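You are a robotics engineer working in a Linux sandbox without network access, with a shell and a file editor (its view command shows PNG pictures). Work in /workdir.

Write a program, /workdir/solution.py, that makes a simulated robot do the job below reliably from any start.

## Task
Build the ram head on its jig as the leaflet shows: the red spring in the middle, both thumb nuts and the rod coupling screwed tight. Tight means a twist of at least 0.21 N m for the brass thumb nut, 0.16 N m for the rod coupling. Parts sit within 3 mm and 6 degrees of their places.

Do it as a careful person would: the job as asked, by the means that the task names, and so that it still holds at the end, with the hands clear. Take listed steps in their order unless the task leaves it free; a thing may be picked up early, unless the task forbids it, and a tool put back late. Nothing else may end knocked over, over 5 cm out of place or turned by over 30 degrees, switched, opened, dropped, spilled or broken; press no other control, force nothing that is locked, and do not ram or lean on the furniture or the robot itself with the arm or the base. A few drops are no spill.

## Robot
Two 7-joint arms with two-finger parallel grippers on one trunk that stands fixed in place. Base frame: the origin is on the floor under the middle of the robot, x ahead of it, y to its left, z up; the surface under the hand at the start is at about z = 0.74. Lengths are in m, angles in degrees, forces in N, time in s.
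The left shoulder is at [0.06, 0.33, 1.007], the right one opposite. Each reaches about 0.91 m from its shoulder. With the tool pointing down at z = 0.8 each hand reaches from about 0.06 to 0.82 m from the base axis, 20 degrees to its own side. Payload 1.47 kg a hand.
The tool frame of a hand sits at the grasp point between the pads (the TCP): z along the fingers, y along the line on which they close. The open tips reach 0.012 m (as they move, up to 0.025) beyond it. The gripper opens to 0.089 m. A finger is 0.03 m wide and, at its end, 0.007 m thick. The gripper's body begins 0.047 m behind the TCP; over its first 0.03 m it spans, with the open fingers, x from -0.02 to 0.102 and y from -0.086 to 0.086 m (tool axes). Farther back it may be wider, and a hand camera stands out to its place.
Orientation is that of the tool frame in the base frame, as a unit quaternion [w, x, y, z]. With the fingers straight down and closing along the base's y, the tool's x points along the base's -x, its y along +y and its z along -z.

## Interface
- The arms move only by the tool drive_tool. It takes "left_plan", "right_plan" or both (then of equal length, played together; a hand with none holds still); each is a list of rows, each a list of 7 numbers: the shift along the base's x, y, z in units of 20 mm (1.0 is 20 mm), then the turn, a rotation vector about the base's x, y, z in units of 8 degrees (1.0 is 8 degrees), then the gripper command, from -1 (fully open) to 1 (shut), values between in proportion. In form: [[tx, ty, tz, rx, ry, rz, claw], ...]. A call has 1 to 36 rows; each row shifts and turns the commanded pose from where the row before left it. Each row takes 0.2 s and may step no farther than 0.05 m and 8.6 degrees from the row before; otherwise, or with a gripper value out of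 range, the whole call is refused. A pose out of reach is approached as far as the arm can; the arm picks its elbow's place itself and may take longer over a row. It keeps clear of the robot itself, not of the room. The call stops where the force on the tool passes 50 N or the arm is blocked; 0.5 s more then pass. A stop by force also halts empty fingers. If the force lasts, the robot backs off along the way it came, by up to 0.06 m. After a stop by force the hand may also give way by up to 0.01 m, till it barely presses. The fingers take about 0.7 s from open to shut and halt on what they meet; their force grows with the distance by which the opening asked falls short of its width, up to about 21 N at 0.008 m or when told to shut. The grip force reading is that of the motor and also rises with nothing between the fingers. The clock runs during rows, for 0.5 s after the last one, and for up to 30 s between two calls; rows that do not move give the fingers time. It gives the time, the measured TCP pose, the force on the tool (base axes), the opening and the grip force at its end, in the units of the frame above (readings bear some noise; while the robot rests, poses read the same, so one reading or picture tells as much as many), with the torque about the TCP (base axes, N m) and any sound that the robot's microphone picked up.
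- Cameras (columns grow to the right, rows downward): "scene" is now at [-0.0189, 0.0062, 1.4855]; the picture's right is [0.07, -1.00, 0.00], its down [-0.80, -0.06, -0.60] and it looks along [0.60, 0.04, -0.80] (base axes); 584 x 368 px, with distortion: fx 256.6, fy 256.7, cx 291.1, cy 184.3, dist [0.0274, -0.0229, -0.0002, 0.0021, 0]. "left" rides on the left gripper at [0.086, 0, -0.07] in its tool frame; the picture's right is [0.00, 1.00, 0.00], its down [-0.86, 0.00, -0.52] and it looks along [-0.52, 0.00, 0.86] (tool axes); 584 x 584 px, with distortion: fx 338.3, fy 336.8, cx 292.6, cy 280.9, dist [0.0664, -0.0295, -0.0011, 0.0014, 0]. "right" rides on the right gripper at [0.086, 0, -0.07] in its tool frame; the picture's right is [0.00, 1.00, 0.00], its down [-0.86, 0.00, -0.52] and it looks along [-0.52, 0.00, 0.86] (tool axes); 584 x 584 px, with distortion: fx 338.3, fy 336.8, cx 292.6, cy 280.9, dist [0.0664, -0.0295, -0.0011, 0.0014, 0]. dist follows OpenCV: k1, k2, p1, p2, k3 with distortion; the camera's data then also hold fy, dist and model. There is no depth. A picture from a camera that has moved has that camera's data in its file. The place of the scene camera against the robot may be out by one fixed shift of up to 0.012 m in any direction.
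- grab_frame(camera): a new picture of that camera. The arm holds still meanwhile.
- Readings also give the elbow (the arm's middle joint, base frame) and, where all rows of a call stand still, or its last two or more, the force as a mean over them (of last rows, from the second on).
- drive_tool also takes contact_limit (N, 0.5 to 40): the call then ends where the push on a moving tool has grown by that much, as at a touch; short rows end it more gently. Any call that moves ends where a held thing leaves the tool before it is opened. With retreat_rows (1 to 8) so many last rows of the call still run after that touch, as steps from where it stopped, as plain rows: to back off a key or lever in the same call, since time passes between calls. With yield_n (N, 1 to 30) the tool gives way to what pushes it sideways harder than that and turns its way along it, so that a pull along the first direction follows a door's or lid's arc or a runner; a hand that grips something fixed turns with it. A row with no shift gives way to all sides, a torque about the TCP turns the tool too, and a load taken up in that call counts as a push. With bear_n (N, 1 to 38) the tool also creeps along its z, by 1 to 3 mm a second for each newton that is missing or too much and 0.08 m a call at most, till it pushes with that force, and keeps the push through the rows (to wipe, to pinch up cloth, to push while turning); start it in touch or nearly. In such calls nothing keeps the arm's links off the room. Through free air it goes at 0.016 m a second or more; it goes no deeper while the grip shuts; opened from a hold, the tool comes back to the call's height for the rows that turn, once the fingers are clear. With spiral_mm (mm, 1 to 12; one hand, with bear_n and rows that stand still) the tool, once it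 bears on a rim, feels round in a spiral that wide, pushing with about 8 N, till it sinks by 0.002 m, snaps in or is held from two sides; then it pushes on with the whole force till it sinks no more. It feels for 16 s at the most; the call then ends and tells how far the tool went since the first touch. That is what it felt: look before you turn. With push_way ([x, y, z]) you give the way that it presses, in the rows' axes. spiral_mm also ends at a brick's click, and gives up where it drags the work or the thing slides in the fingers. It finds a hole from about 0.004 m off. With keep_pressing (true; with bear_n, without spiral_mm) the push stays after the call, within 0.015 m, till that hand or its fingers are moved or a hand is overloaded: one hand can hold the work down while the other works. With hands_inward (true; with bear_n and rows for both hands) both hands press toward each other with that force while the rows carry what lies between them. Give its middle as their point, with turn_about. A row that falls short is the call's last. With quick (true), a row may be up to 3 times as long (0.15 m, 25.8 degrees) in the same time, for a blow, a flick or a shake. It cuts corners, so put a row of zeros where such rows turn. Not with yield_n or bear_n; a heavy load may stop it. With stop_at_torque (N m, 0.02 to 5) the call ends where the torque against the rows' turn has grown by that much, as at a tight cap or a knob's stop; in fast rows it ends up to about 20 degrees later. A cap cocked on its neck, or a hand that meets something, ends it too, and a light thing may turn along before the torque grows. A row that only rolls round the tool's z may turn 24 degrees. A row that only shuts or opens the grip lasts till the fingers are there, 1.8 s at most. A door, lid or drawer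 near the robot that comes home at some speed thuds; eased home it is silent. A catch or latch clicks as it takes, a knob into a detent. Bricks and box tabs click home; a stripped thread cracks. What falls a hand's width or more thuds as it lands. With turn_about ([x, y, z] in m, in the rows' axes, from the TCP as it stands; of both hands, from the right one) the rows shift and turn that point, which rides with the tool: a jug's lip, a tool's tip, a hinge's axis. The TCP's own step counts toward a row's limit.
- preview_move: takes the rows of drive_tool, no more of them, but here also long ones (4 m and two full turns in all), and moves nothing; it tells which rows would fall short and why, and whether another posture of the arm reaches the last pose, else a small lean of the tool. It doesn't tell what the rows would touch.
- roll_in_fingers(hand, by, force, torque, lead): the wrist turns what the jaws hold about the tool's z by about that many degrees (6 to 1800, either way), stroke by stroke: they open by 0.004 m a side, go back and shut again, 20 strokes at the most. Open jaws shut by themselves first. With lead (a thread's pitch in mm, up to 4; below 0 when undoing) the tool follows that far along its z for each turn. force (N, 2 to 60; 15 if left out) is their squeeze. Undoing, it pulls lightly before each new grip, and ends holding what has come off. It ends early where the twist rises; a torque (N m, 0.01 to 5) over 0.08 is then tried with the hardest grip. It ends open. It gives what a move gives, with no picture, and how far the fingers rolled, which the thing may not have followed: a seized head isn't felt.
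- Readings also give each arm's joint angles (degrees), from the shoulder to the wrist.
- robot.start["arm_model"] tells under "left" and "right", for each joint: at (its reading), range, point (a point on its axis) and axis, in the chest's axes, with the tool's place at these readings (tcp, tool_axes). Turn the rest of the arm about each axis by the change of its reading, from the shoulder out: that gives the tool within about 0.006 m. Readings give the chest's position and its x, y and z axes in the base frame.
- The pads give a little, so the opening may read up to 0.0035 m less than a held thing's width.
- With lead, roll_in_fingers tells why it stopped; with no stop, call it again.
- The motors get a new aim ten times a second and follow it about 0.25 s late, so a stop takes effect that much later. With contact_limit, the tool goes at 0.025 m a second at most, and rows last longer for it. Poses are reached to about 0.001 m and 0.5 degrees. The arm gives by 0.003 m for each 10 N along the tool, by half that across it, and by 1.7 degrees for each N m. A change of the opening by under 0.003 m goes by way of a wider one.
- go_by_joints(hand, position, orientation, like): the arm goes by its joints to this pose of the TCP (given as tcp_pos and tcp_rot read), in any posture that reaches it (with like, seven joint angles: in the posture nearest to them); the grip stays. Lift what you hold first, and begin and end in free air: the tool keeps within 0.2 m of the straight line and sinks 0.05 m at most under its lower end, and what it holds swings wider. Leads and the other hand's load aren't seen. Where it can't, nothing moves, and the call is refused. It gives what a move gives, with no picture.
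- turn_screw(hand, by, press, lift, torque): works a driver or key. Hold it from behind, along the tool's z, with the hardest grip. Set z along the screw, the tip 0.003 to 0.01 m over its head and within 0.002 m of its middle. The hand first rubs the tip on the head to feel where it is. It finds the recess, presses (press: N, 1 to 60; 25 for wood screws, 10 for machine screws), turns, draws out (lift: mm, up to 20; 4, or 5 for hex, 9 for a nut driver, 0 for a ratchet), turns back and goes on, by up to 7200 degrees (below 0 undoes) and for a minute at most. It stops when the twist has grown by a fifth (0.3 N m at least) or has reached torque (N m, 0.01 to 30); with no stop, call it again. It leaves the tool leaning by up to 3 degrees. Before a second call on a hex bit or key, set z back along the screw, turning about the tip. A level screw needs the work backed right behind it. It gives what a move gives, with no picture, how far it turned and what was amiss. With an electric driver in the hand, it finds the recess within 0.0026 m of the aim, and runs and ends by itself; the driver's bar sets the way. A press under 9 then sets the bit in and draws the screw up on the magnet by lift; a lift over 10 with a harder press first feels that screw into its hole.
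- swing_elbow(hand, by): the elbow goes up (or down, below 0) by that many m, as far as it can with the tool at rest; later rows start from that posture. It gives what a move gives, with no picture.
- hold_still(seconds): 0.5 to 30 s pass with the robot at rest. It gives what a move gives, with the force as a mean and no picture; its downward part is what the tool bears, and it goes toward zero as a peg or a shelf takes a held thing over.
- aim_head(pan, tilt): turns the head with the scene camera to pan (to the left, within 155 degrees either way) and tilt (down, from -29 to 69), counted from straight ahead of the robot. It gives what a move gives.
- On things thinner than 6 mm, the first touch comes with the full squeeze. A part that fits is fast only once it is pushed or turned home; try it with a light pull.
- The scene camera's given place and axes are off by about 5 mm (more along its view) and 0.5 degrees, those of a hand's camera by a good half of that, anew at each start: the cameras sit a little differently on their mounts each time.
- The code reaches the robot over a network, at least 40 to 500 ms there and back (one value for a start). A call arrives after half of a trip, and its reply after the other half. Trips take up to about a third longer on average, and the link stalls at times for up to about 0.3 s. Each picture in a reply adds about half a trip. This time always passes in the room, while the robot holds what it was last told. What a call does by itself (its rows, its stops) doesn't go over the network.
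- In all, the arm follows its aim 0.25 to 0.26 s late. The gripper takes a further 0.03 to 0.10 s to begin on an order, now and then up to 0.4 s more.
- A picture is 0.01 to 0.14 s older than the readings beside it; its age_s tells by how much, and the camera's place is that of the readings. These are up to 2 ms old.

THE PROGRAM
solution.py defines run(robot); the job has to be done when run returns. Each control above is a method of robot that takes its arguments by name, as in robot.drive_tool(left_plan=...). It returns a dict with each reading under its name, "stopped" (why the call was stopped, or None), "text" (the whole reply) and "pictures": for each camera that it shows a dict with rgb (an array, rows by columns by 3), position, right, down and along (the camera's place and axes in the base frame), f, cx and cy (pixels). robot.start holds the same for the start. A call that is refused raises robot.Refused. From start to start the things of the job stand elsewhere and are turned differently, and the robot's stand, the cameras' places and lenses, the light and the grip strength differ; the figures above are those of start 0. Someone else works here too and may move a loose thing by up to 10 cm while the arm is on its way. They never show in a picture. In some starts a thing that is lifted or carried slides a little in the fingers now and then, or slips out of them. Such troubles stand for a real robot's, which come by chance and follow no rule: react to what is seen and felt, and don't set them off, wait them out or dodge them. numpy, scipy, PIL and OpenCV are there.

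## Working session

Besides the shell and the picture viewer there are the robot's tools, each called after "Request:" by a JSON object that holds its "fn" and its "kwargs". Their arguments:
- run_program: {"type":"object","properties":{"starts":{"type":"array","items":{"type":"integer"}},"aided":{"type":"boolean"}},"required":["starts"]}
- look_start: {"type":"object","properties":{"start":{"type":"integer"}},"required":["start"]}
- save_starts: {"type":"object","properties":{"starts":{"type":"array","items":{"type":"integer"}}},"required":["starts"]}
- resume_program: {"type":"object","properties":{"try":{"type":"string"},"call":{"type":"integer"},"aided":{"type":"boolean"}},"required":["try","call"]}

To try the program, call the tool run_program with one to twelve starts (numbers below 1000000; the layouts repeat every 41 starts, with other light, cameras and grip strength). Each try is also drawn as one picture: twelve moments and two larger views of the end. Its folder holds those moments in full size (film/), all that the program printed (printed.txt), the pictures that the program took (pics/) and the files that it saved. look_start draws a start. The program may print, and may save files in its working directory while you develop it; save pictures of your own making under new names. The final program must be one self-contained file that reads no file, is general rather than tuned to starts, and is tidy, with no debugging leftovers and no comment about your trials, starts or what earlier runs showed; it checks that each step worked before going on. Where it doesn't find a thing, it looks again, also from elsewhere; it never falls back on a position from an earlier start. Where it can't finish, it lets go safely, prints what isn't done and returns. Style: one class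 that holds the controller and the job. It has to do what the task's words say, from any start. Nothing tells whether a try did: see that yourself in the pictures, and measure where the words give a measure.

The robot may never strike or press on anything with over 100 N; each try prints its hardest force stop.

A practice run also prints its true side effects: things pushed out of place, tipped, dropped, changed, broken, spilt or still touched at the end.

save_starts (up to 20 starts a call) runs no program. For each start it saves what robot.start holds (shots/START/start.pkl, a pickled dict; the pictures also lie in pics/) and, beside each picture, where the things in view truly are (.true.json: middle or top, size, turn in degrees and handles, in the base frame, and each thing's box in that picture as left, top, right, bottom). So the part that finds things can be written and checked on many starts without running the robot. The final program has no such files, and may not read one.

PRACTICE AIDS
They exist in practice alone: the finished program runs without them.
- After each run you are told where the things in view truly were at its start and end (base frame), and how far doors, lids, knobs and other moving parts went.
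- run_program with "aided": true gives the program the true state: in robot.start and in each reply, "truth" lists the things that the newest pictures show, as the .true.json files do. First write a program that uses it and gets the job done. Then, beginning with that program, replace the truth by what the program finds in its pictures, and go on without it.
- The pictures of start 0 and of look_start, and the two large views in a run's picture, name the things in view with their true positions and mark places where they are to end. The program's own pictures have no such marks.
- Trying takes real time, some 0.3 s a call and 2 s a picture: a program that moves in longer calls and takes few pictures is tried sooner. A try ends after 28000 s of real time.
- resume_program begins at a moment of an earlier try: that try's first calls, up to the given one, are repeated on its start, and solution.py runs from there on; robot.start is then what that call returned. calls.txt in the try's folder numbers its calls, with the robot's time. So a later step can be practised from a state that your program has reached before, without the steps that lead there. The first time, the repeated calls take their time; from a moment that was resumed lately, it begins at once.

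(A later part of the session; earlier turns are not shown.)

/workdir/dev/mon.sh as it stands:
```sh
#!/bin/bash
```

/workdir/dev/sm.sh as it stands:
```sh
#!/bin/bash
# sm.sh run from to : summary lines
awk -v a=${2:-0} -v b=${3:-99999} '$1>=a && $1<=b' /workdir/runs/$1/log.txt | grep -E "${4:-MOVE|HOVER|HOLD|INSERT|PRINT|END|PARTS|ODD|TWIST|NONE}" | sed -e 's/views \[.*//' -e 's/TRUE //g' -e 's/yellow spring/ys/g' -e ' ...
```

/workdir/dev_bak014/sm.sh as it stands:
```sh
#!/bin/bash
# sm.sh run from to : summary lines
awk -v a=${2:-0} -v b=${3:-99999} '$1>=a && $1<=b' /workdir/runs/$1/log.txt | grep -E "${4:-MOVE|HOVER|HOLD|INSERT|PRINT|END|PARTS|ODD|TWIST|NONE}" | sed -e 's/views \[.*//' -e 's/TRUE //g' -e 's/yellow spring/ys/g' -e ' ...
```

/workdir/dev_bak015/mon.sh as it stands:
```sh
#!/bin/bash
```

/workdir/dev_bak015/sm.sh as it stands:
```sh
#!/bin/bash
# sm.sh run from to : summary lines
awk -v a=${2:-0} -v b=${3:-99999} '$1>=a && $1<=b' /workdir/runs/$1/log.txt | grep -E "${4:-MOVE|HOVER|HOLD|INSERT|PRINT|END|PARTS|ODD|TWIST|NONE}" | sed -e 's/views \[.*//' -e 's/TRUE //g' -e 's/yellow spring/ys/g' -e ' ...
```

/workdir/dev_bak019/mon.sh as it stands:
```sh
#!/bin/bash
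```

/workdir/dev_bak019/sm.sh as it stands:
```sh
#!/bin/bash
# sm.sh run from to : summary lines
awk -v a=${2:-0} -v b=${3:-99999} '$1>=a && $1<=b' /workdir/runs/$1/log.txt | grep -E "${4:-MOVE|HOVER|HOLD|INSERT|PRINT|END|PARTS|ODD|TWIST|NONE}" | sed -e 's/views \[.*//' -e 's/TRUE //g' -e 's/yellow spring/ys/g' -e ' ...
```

Request:
{"fn": "run_program", "kwargs": {"starts": [20,21,22,23,24,25]}}

```text
start 20: the program ran to its end; ended at 1400 s after 559 calls; force stops 0; side effects: none; picture: runs/022_start20/film.png
truly, at the start (base frame, m): ram punch middle [0.56, 0.141, 0.75], turned 8.0 degrees; red spring middle [0.603, -0.377, 0.752], turned 18.0 degrees; ram punch middle [0.423, 0.319, 0.77], turned 66.0 degrees; yellow spring middle [0.498, -0.334, 0.752], turned -107.0 degrees; ram punch middle [0.473, 0.31, 0.77], turned -49.0 degrees; yellow spring middle [0.482, -0.071, 0.752], turned 51.0 degrees; ram punch middle [0.455, 0.416, 0.77], turned 96.0 degrees; yellow spring middle [0.567, -0.158, 0.752], turned -99.0 degrees; ram punch middle [0.474, 0.076, 0.77], turned -72.0 degrees; yellow spring middle [0.572, -0.284, 0.752], turned -71.0 degrees; ram punch middle [0.408, -0.016, 0.77], turned -135.0 degrees; yellow spring middle [0.619, -0.12, 0.752], turned -53.0 degrees; ram punch middle [0.495, -0.01, 0.77], turned 22.0 degrees; yellow spring middle [0.408, -0.16, 0.752], turned -54.0 degrees; ram back plate middle [0.732, 0.344, 0.76], turned -10.0 degrees; spacer sleeve middle [0.723, -0.227, 0.758], turned -21.0 degrees
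truly, at the end (base frame, m): ram back plate middle [0.61, 0.02, 0.848], turned -90.0 degrees; spacer sleeve middle [0.61, -0.042, 0.81], turned 9.0 degrees; brass thumb nut middle [0.61, 0.082, 0.843], turned -152.0 degrees; brass thumb nut middle [0.61, -0.042, 0.843], turned 109.0 degrees; rod coupling middle [0.61, 0.02, 0.874], turned -154.0 degrees
559 The ram head is built.

start 21: the program ran to its end; ended at 1246 s after 503 calls; force stops 0; side effects: none; picture: runs/022_start21/film.png
truly, at the start (base frame, m): ram punch middle [0.364, 0.162, 0.77], turned -43.0 degrees; red spring middle [0.526, -0.414, 0.752], turned -2.0 degrees; ram punch middle [0.734, 0.026, 0.77], turned 68.0 degrees; yellow spring middle [0.457, -0.327, 0.752], turned -59.0 degrees; ram punch middle [0.421, 0.169, 0.77], turned 82.0 degrees; yellow spring middle [0.619, -0.187, 0.752], turned -95.0 degrees; ram punch middle [0.487, -0.11, 0.77], turned -84.0 degrees; yellow spring middle [0.561, -0.243, 0.752], turned -79.0 degrees; ram punch middle [0.427, 0.018, 0.77], turned 124.0 degrees; yellow spring middle [0.614, -0.31, 0.752], turned -109.0 degrees; ram punch middle [0.608, 0.111, 0.77], turned -148.0 degrees; yellow spring middle [0.518, -0.205, 0.752], turned -96.0 degrees; ram punch middle [0.429, -0.087, 0.77], turned -118.0 degrees; yellow spring middle [0.483, -0.285, 0.752], turned -99.0 degrees; ram back plate middle [0.727, 0.2, 0.76], turned -90.0 degrees; spacer sleeve middle [0.737, -0.098, 0.758], turned -157.0 degrees
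truly, at the end (base frame, m): ram back plate middle [0.611, -0.03, 0.848], turned -90.0 degrees; brass thumb nut middle [0.61, -0.092, 0.842], turned -141.0 degrees; brass thumb nut middle [0.61, 0.032, 0.842], turned -97.0 degrees; rod coupling middle [0.611, -0.03, 0.874], turned 4.0 degrees
503 The ram head is built.

start 22: the program ran to its end; ended at 1307 s after 496 calls; force stops 0; side effects: none; picture: runs/022_start22/film.png
truly, at the start (base frame, m): ram punch middle [0.575, 0.291, 0.77], turned -126.0 degrees; red spring middle [0.437, -0.356, 0.752], turned 37.0 degrees; ram punch middle [0.508, -0.158, 0.77], turned -110.0 degrees; yellow spring middle [0.565, -0.463, 0.752], turned 151.0 degrees; ram punch middle [0.509, 0.133, 0.77], turned -69.0 degrees; yellow spring middle [0.674, -0.289, 0.752], turned -79.0 degrees; ram punch middle [0.52, -0.215, 0.77], turned -157.0 degrees; yellow spring middle [0.745, -0.314, 0.752], turned -98.0 degrees; ram punch middle [0.67, 0.006, 0.77], turned 12.0 degrees; yellow spring middle [0.62, -0.376, 0.752], turned -101.0 degrees; ram punch middle [0.797, -0.049, 0.77], turned 121.0 degrees; yellow spring middle [0.582, -0.275, 0.752], turned -65.0 degrees; ram punch middle [0.462, -0.089, 0.77], turned 160.0 degrees; yellow spring middle [0.43, -0.27, 0.752], turned -53.0 degrees; ram back plate middle [0.753, 0.252, 0.76], turned 55.0 degrees; spacer sleeve middle [0.543, -0.051, 0.758], turned 75.0 degrees
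truly, at the end (base frame, m): ram back plate middle [0.66, -0.129, 0.848], turned 90.0 degrees; brass thumb nut middle [0.66, -0.192, 0.842], turned -115.0 degrees; brass thumb nut middle [0.66, -0.068, 0.842], turned -133.0 degrees; rod coupling middle [0.66, -0.129, 0.874], turned -136.0 degrees
496 The ram head is built.

start 23: the program ran to its end; ended at 1425 s after 511 calls; force stops 0; side effects: none; picture: runs/022_start23/film.png
truly, at the start (base frame, m): ram punch middle [0.483, -0.042, 0.77], turned 77.0 degrees; red spring middle [0.505, -0.341, 0.752], turned 117.0 degrees; ram punch middle [0.65, 0.059, 0.77], turned 138.0 degrees; yellow spring middle [0.397, -0.337, 0.752], turned 52.0 degrees; ram punch middle [0.441, 0.047, 0.77], turned 179.0 degrees; yellow spring middle [0.45, -0.174, 0.752], turned -55.0 degrees; ram punch middle [0.709, -0.212, 0.77], turned -76.0 degrees; yellow spring middle [0.508, -0.204, 0.752], turned -102.0 degrees; ram punch middle [0.736, -0.002, 0.77], turned 100.0 degrees; yellow spring middle [0.572, -0.298, 0.752], turned -55.0 degrees; ram punch middle [0.465, 0.086, 0.77], turned -13.0 degrees; yellow spring middle [0.614, -0.266, 0.752], turned -111.0 degrees; ram punch middle [0.385, -0.007, 0.77], turned -41.0 degrees; yellow spring middle [0.411, -0.221, 0.752], turned -124.0 degrees; ram back plate middle [0.69, 0.199, 0.76], turned -91.0 degrees; spacer sleeve middle [0.615, -0.318, 0.758], turned -106.0 degrees
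truly, at the end (base frame, m): ram back plate middle [0.61, -0.08, 0.848], turned -90.0 degrees; brass thumb nut middle [0.61, -0.018, 0.842], turned 16.0 degrees; brass thumb nut middle [0.61, -0.142, 0.842], turned -110.0 degrees; rod coupling middle [0.61, -0.08, 0.874], turned -62.0 degrees
511 The ram head is built.

start 24: the program ran to its end; ended at 1326 s after 544 calls; force stops 0; side effects: none; picture: runs/022_start24/film.png
truly, at the start (base frame, m): ram punch middle [0.72, 0.215, 0.77], turned 154.0 degrees; red spring middle [0.513, -0.377, 0.752], turned -101.0 degrees; ram punch middle [0.535, -0.029, 0.77], turned -29.0 degrees; yellow spring middle [0.598, -0.456, 0.752], turned -64.0 degrees; ram punch middle [0.456, 0.095, 0.77], turned 17.0 degrees; yellow spring middle [0.727, -0.235, 0.752], turned -83.0 degrees; ram punch middle [0.459, 0.186, 0.77], turned 91.0 degrees; yellow spring middle [0.518, -0.214, 0.752], turned -106.0 degrees; ram punch middle [0.765, 0.006, 0.77], turned 143.0 degrees; yellow spring middle [0.655, -0.394, 0.752], turned -83.0 degrees; ram punch middle [0.661, 0.036, 0.77], turned 150.0 degrees; yellow spring middle [0.562, -0.185, 0.752], turned -54.0 degrees; ram punch middle [0.688, 0.087, 0.77], turned 61.0 degrees; yellow spring middle [0.498, -0.308, 0.752], turned 72.0 degrees; ram back plate middle [0.848, 0.224, 0.76], turned 104.0 degrees; spacer sleeve middle [0.445, -0.019, 0.758], turned -108.0 degrees
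truly, at the end (base frame, m): ram back plate middle [0.66, -0.08, 0.848], turned 90.0 degrees; brass thumb nut middle [0.66, -0.018, 0.843], turned -56.0 degrees; brass thumb nut middle [0.66, -0.142, 0.843], turned -90.0 degrees; rod coupling middle [0.66, -0.08, 0.874], turned 31.0 degrees
396 Setback: the thumb nut is not where it was seen
544 The ram head is built.

start 25: the program ran to its end; ended at 1523 s after 571 calls; force stops 0; side effects: none; picture: runs/022_start25/film.png
truly, at the start (base frame, m): ram punch middle [0.585, 0.039, 0.77], turned 114.0 degrees; red spring middle [0.614, -0.429, 0.752], turned -71.0 degrees; ram punch middle [0.751, 0.343, 0.77], turned -136.0 degrees; yellow spring middle [0.523, -0.394, 0.752], turned 124.0 degrees; ram punch middle [0.534, -0.098, 0.77], turned 51.0 degrees; yellow spring middle [0.68, -0.271, 0.752], turned -101.0 degrees; ram punch middle [0.364, -0.041, 0.77], turned 36.0 degrees; yellow spring middle [0.687, -0.217, 0.752], turned -67.0 degrees; ram punch middle [0.494, 0.304, 0.77], turned 54.0 degrees; yellow spring middle [0.633, -0.358, 0.752], turned -105.0 degrees; ram punch middle [0.791, -0.013, 0.77], turned 82.0 degrees; yellow spring middle [0.513, -0.251, 0.752], turned -102.0 degrees; ram punch middle [0.486, 0.089, 0.77], turned 73.0 degrees; yellow spring middle [0.592, -0.27, 0.752], turned -149.0 degrees; ram back plate middle [0.766, 0.169, 0.76], turned 105.0 degrees; spacer sleeve middle [0.794, -0.054, 0.758], turned 139.0 degrees
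truly, at the end (base frame, m): ram back plate middle [0.66, -0.08, 0.848], turned 90.0 degrees; brass thumb nut middle [0.66, -0.018, 0.843], turned -47.0 degrees; brass thumb nut middle [0.66, -0.142, 0.842], turned -139.0 degrees; rod coupling middle [0.66, -0.08, 0.874], turned -96.0 degrees
89 Setback: the part slipped out of the fingers
571 The ram head is built.
```

```bash
cd /workdir/dev; for s in 20 21 22 23 24 25; do echo "== $s"; ./sm.sh 022_start$s 0 9999 'PRINT|END|PARTS|ODD|TWIST|NONE|SLID|INSERT.*False|stop [0-9]' | cut -c1-150; done; tail -3 /tmp/mon.txt; pgrep -f mon.sh
```

```text
== 20
 75 159.3 PARTS 126s jig [0.6102 0.0204 0.74 ] yaw 0.16 missing {} 
 75 159.3 ODD punch [0.5589 0.1719 0.7478] lean 86 score 0.64
 186 340.4 MOVE punch #6 left stop 86>86 w22 p14 cost 0.7 from [0.56 0.133 0.77 ] yaw 91 tilt 0 to [0.422 0.025 0.77 ] yaw 70 tilt 0 across 5 depth 6.
 202 367.9 MOVE punch #6 left stop 86>0 w22 p14 cost 4.4 from [0.418 0.014 0.773] yaw 70 tilt -35 to [0.427 0.04 0.792] yaw 70 tilt 51 across 7 depth 
 370 627.3 SEEN ys score 0.77 col 1.00 d [ 20.8 -35.9 0.2] NONE 
 411 700.4 SEEN ys score 0.75 col 0.00 d [-41. -0. -1.6] NONE 
 465 950.5 TWIST 0.250
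 517 1179.0 TWIST 0.257
 531 1203.2 HOLD coupling score 0.41/0.51 d [-0.6 0. 1.9] a 0.5 SLID prior fit 
 553 1389.2 TWIST 0.253
 559 1399.5 PRINT The head is built.
 559 1399.5 END real 1675
== 21
 66 104.2 PARTS 91s jig [ 0.6103 -0.0301 0.7398] yaw -0.04 missing {} 
 329 511.6 SEEN ys score 0.00 col 1.00 d [0. 0. 0.] NONE 
 369 578.2 SEEN rs score 0.58 col 0.00 d [-0.1 61.6 66.4] NONE 
 369 578.2 SEEN ys score 0.83 col 1.00 d [-20.5 34.6 -1.2] NONE 
 422 818.2 TWIST 0.287
 456 1026.1 TWIST 0.296
 498 1236.2 TWIST 0.297
 503 1245.8 PRINT The head is built.
 503 1245.8 END real 1542
== 22
 64 108.8 PARTS 90s jig [ 0.6596 -0.1295 0.7408] yaw -0.03 missing {} 
 194 350.6 SEEN punch score 0.31 col 0.25 d [ -1.3 0.9 113.7] NONE 
 329 555.4 SEEN ys score 0.00 col 1.00 d [0. 0. 0.] NONE 
 369 626.2 SEEN ys score 0.00 col 0.00 d [0. 0. 0.] NONE 
 422 878.6 TWIST 0.324
 456 1089.1 TWIST 0.370
 490 1296.7 TWIST 0.233
 496 1307.2 PRINT The head is built.
 496 1307.2 END real 1543
== 23
 64 125.2 PARTS 58s jig [ 0.6091 -0.0792 0.7408] yaw -0.04 missing {} 
 366 681.8 SEEN ys score 0.00 col 1.00 d [0. 0. 0.] NONE 
 366 681.8 SEEN ys score 0.00 col 0.00 d [0. 0. 0.] NONE 
 366 681.8 SEEN ys score 0.00 col 1.00 d [0. 0. 0.] NONE 
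 419 940.9 TWIST 0.337
 453 1161.6 TWIST 0.333
 505 1415.6 TWIST 0.247
 511 1425.0 PRINT The head is built.
 511 1425.0 END real 1648
== 24
 64 101.1 PARTS 91s jig [ 0.6598 -0.0797 0.7408] yaw -0.00 missing {} 
 330 522.8 SEEN ys score 0.00 col 0.00 d [0. 0. 0.] NONE 
 370 592.1 SEEN ys score 0.79 col 0.00 d [-42.1 0.6 2.3] NONE 
 396 634.1 PRINT Setback: the thumb nut is not where it was seen
 433 681.1 PARTS 8s jig [ 0.6598 -0.0797 0.7408] yaw -0.00 missing {} 
 464 900.5 TWIST 0.250
 498 1105.8 TWIST 0.250
 538 1318.6 TWIST 0.207
 544 1326.2 PRINT The head is built.
 544 1326.2 END real 1636
== 25
 64 114.1 PARTS 63s jig [ 0.66 -0.0797 0.7408] yaw 0.12 missing {} 
 89 186.8 PRINT Setback: the part slipped out of the fingers
 138 294.3 PARTS 57s jig [ 0.66 -0.0797 0.7408] yaw 0.12 missing {} 
 138 294.3 ODD punch [0.4844 0.0865 0.7486] lean 86 score 0.70
 233 474.6 MOVE punch #6 left stop 86>0 w22 p14 cost 4.0 from [0.472 0.037 0.774] yaw 76 tilt -35 to [ 0.471 -0.061 0.793] yaw 60 tilt 51 across 7 dep
 402 748.0 SEEN ys score 0.00 col 0.00 d [0. 0. 0.] NONE 
 442 824.4 SEEN rs score 0.00 col 1.00 d [0. 0. 0.] NONE 
 442 824.4 SEEN ys score 0.00 col 0.00 d [0. 0. 0.] NONE 
 495 1078.7 TWIST 0.313
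 529 1291.4 TWIST 0.286
 565 1513.5 TWIST 0.270
 571 1522.6 PRINT The head is built.
 571 1522.6 END real 1758
09:42:25 263 0 0.00
09:42:55 263 0 0.00
09:43:26 263 0 0.00
24741
```

View /workdir/runs/022_start25/film.png

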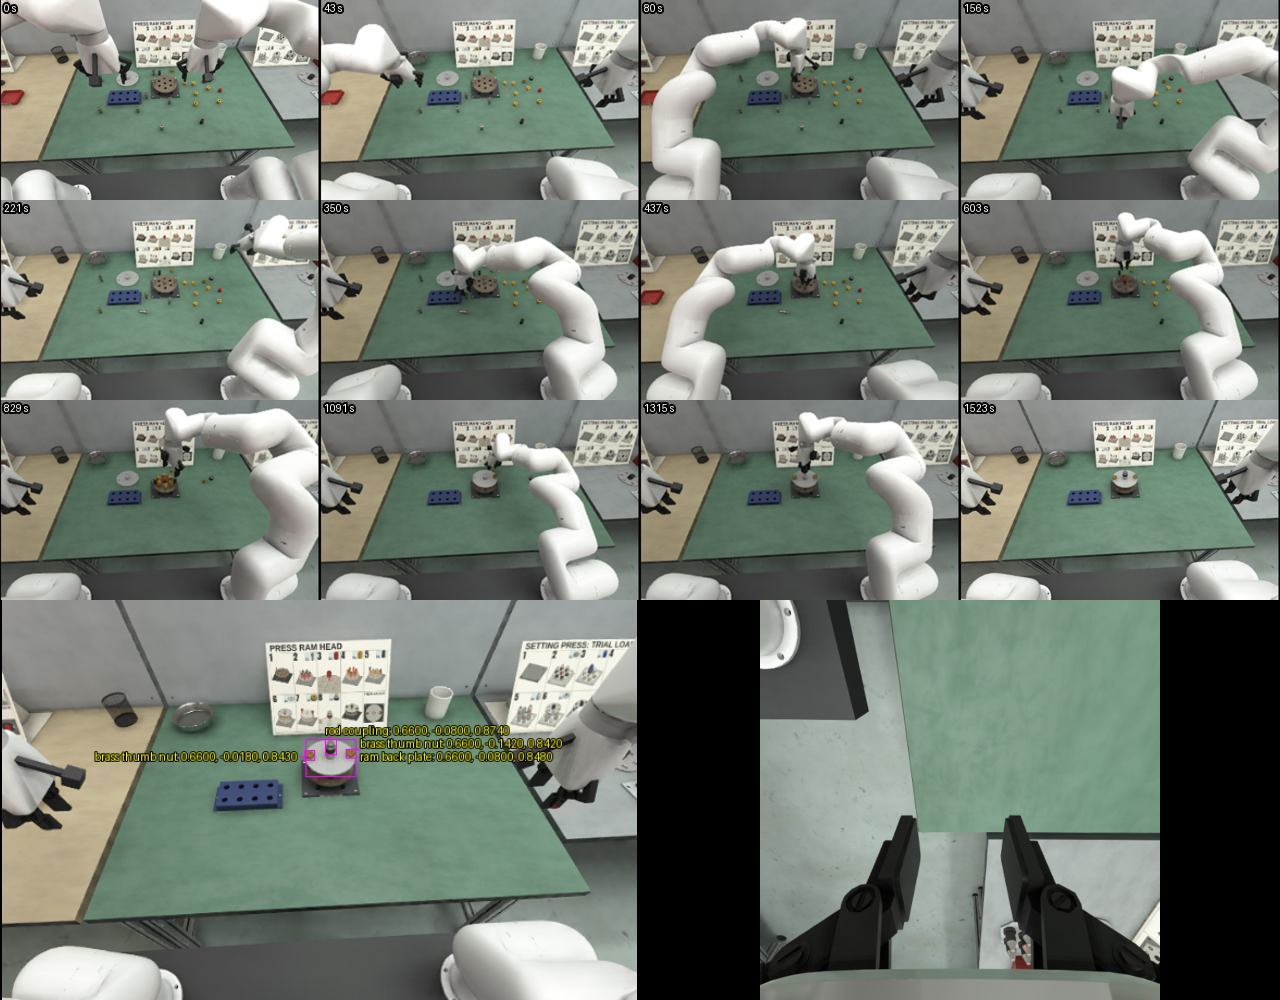

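Request:
{"fn": "run_program", "kwargs": {"starts": [26,27,28,29,30,213]}}

```text
start 26: the program ran to its end; ended at 1436 s after 497 calls; force stops 0; side effects: none; picture: runs/023_start26/film.png
truly, at the start (base frame, m): ram punch middle [0.578, 0.092, 0.77], turned 96.0 degrees; red spring middle [0.63, -0.466, 0.752], turned 31.0 degrees; ram punch middle [0.506, 0.036, 0.77], turned 102.0 degrees; yellow spring middle [0.487, -0.224, 0.752], turned 16.0 degrees; ram punch middle [0.55, 0.048, 0.77], turned -34.0 degrees; yellow spring middle [0.607, -0.188, 0.752], turned -18.0 degrees; ram punch middle [0.482, -0.017, 0.77], turned 38.0 degrees; yellow spring middle [0.71, -0.252, 0.752], turned -67.0 degrees; ram punch middle [0.422, -0.009, 0.77], turned -124.0 degrees; yellow spring middle [0.665, -0.262, 0.752], turned -72.0 degrees; ram punch middle [0.501, 0.187, 0.77], turned 1.0 degrees; yellow spring middle [0.422, -0.071, 0.752], turned -124.0 degrees; ram punch middle [0.774, -0.005, 0.77], turned -122.0 degrees; yellow spring middle [0.505, -0.155, 0.752], turned -105.0 degrees; ram back plate middle [0.738, 0.18, 0.76], turned 95.0 degrees; spacer sleeve middle [0.744, -0.293, 0.758], turned -39.0 degrees
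truly, at the end (base frame, m): ram back plate middle [0.66, -0.03, 0.848], turned 90.0 degrees; brass thumb nut middle [0.66, 0.032, 0.842], turned 118.0 degrees; brass thumb nut middle [0.66, -0.092, 0.842], turned 118.0 degrees; rod coupling middle [0.66, -0.03, 0.874], turned 108.0 degrees
497 The ram head is built.

start 27: the program ran to its end; ended at 1336 s after 541 calls; force stops 0; side effects: none; picture: runs/023_start27/film.png
truly, at the start (base frame, m): ram punch middle [0.471, 0.163, 0.77], turned -92.0 degrees; red spring middle [0.378, -0.269, 0.752], turned -32.0 degrees; ram punch middle [0.439, 0.037, 0.77], turned 98.0 degrees; yellow spring middle [0.492, -0.336, 0.752], turned -15.0 degrees; ram punch middle [0.393, 0.043, 0.77], turned 161.0 degrees; yellow spring middle [0.574, -0.205, 0.752], turned 32.0 degrees; ram punch middle [0.63, 0.366, 0.77], turned -43.0 degrees; yellow spring middle [0.441, -0.209, 0.752], turned -112.0 degrees; ram punch middle [0.478, -0.055, 0.77], turned 56.0 degrees; yellow spring middle [0.552, -0.343, 0.752], turned -100.0 degrees; ram punch middle [0.34, 0.244, 0.77], turned -11.0 degrees; yellow spring middle [0.463, -0.156, 0.752], turned -67.0 degrees; ram punch middle [0.523, -0.133, 0.77], turned -44.0 degrees; yellow spring middle [0.587, -0.273, 0.752], turned -71.0 degrees; ram back plate middle [0.708, 0.19, 0.76], turned 1.0 degrees; spacer sleeve middle [0.651, -0.161, 0.758], turned -157.0 degrees
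truly, at the end (base frame, m): ram back plate middle [0.61, -0.031, 0.848], turned -90.0 degrees; spacer sleeve middle [0.61, -0.092, 0.81], turned 2.0 degrees; brass thumb nut middle [0.61, 0.032, 0.842], turned -86.0 degrees; brass thumb nut middle [0.61, -0.092, 0.842], turned -71.0 degrees; rod coupling middle [0.61, -0.031, 0.874], turned -40.0 degrees
292 Setback: the yellow spring is not where it was seen
541 The ram head is built.

start 28: the program ran to its end; ended at 1473 s after 516 calls; force stops 0; side effects: none; picture: runs/023_start28/film.png
truly, at the start (base frame, m): ram punch middle [0.671, 0.146, 0.77], turned -96.0 degrees; red spring middle [0.4, -0.241, 0.752], turned -54.0 degrees; ram punch middle [0.318, 0.198, 0.77], turned 91.0 degrees; yellow spring middle [0.622, -0.311, 0.752], turned -117.0 degrees; ram punch middle [0.437, 0.087, 0.77], turned 94.0 degrees; yellow spring middle [0.581, -0.16, 0.752], turned -20.0 degrees; ram punch middle [0.724, 0.007, 0.77], turned 161.0 degrees; yellow spring middle [0.666, -0.207, 0.752], turned -67.0 degrees; ram punch middle [0.578, 0.421, 0.77], turned 19.0 degrees; yellow spring middle [0.464, -0.167, 0.752], turned -117.0 degrees; ram punch middle [0.891, 0.208, 0.77], turned -35.0 degrees; yellow spring middle [0.564, -0.211, 0.752], turned -95.0 degrees; ram punch middle [0.736, 0.087, 0.77], turned -120.0 degrees; yellow spring middle [0.508, -0.184, 0.752], turned -113.0 degrees; ram back plate middle [0.671, 0.286, 0.76], turned 90.0 degrees; spacer sleeve middle [0.467, -0.075, 0.758], turned -163.0 degrees
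truly, at the end (base frame, m): ram back plate middle [0.61, 0.02, 0.848], turned 90.0 degrees; brass thumb nut middle [0.61, -0.042, 0.843], turned 83.0 degrees; brass thumb nut middle [0.61, 0.082, 0.842], turned -120.0 degrees; rod coupling middle [0.61, 0.02, 0.874], turned -54.0 degrees
516 The ram head is built.

start 29: the program ran to its end; ended at 1256 s after 499 calls; force stops 0; side effects: none; picture: runs/023_start29/film.png
truly, at the start (base frame, m): ram punch middle [0.702, 0.255, 0.77], turned -7.0 degrees; red spring middle [0.465, -0.329, 0.752], turned -69.0 degrees; ram punch middle [0.423, -0.138, 0.77], turned 127.0 degrees; yellow spring middle [0.402, -0.448, 0.752], turned -122.0 degrees; ram punch middle [0.478, -0.077, 0.77], turned 9.0 degrees; yellow spring middle [0.554, -0.3, 0.752], turned -105.0 degrees; ram punch middle [0.4, 0.114, 0.77], turned 38.0 degrees; yellow spring middle [0.459, -0.222, 0.752], turned -97.0 degrees; ram punch middle [0.307, -0.071, 0.77], turned -69.0 degrees; yellow spring middle [0.575, -0.397, 0.752], turned -114.0 degrees; ram punch middle [0.336, 0.166, 0.77], turned -109.0 degrees; yellow spring middle [0.498, -0.238, 0.752], turned -112.0 degrees; ram punch middle [0.757, 0.157, 0.77], turned 13.0 degrees; yellow spring middle [0.407, -0.221, 0.752], turned -107.0 degrees; ram back plate middle [0.684, 0.039, 0.76], turned -7.0 degrees; spacer sleeve middle [0.591, -0.575, 0.758], turned 53.0 degrees
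truly, at the end (base frame, m): ram punch middle [0.631, -0.166, 0.783], turned -68.0 degrees; red spring middle [0.61, -0.129, 0.814], turned -50.0 degrees; ram punch middle [0.651, -0.13, 0.783], turned 116.0 degrees; yellow spring middle [0.651, -0.129, 0.814], turned -83.0 degrees; ram punch middle [0.631, -0.094, 0.783], turned 3.0 degrees; yellow spring middle [0.589, -0.093, 0.814], turned -25.0 degrees; ram punch middle [0.589, -0.093, 0.783], turned -124.0 degrees; yellow spring middle [0.568, -0.129, 0.814], turned -76.0 degrees; ram punch middle [0.568, -0.13, 0.783], turned -95.0 degrees; yellow spring middle [0.632, -0.095, 0.814], turned -135.0 degrees; ram punch middle [0.61, -0.129, 0.783], turned -153.0 degrees; yellow spring middle [0.631, -0.166, 0.814], turned -82.0 degrees; ram punch middle [0.59, -0.166, 0.783], turned -12.0 degrees; yellow spring middle [0.59, -0.166, 0.814], turned -168.0 degrees; ram back plate middle [0.611, -0.13, 0.848], turned -90.0 degrees; brass thumb nut middle [0.61, -0.068, 0.843], turned 159.0 degrees
499 The ram head is built.

start 30: the program ran to its end; ended at 3015 s after 1226 calls; force stops 0; side effects: none; picture: runs/023_start30/film.png
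truly, at the start (base frame, m): ram punch middle [0.703, 0.418, 0.77], turned -144.0 degrees; red spring middle [0.401, -0.245, 0.752], turned -22.0 degrees; ram punch middle [0.797, 0.08, 0.77], turned -79.0 degrees; yellow spring middle [0.529, -0.324, 0.752], turned -22.0 degrees; ram punch middle [0.568, 0.137, 0.77], turned 53.0 degrees; yellow spring middle [0.496, 0.002, 0.752], turned -85.0 degrees; ram punch middle [0.783, 0.145, 0.77], turned 133.0 degrees; yellow spring middle [0.752, -0.134, 0.752], turned -96.0 degrees; ram punch middle [0.532, 0.492, 0.77], turned -132.0 degrees; yellow spring middle [0.493, -0.18, 0.752], turned -71.0 degrees; ram punch middle [0.452, 0.123, 0.77], turned 166.0 degrees; yellow spring middle [0.606, -0.119, 0.752], turned -79.0 degrees; ram punch middle [0.447, 0.39, 0.77], turned 2.0 degrees; yellow spring middle [0.603, -0.072, 0.752], turned -68.0 degrees; ram back plate middle [0.747, 0.262, 0.76], turned 2.0 degrees; spacer sleeve middle [0.674, -0.117, 0.758], turned 39.0 degrees
truly, at the end (base frame, m): ram back plate middle [0.661, 0.07, 0.848], turned -90.0 degrees; brass thumb nut middle [0.66, 0.008, 0.842], turned 168.0 degrees; brass thumb nut middle [0.66, 0.132, 0.842], turned -100.0 degrees; rod coupling middle [0.661, 0.07, 0.874], turned -132.0 degrees
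75 Setback: the part slipped out of the fingers
192 Setback: the part slipped out of the fingers
346 Setback: the part slipped out of the fingers
577 Setback: the part slipped out of the fingers
876 Setback: the part slipped out of the fingers
1054 Setback: the part slipped out of the fingers
1226 The ram head is built.

start 213: the program ran to its end; ended at 1642 s after 629 calls; force stops 0; side effects: none; picture: runs/023_start213/film.png
truly, at the start (base frame, m): ram punch middle [0.656, 0.176, 0.77], turned -57.0 degrees; red spring middle [0.617, -0.387, 0.752], turned -172.0 degrees; ram punch middle [0.845, -0.085, 0.77], turned 108.0 degrees; yellow spring middle [0.657, -0.548, 0.752], turned -144.0 degrees; ram punch middle [0.479, 0.016, 0.77], turned -108.0 degrees; yellow spring middle [0.71, -0.234, 0.752], turned -92.0 degrees; ram punch middle [0.536, -0.034, 0.77], turned -163.0 degrees; yellow spring middle [0.6, -0.269, 0.752], turned -86.0 degrees; ram punch middle [0.647, 0.221, 0.77], turned -173.0 degrees; yellow spring middle [0.575, -0.35, 0.752], turned -77.0 degrees; ram punch middle [0.628, 0.312, 0.77], turned 105.0 degrees; yellow spring middle [0.477, -0.205, 0.752], turned -63.0 degrees; ram punch middle [0.544, -0.081, 0.77], turned 88.0 degrees; yellow spring middle [0.424, -0.158, 0.752], turned -74.0 degrees; ram back plate middle [0.774, 0.127, 0.76], turned 78.0 degrees; spacer sleeve middle [0.401, -0.229, 0.758], turned 32.0 degrees
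truly, at the end (base frame, m): ram back plate middle [0.659, -0.08, 0.848], turned 90.0 degrees; brass thumb nut middle [0.66, -0.142, 0.842], turned -77.0 degrees; brass thumb nut middle [0.66, -0.018, 0.843], turned -111.0 degrees; rod coupling middle [0.659, -0.08, 0.874], turned 75.0 degrees
431 Setback: the part slipped out of the fingers
494 Setback: the thumb nut is not where it was seen
629 The ram head is built.
```

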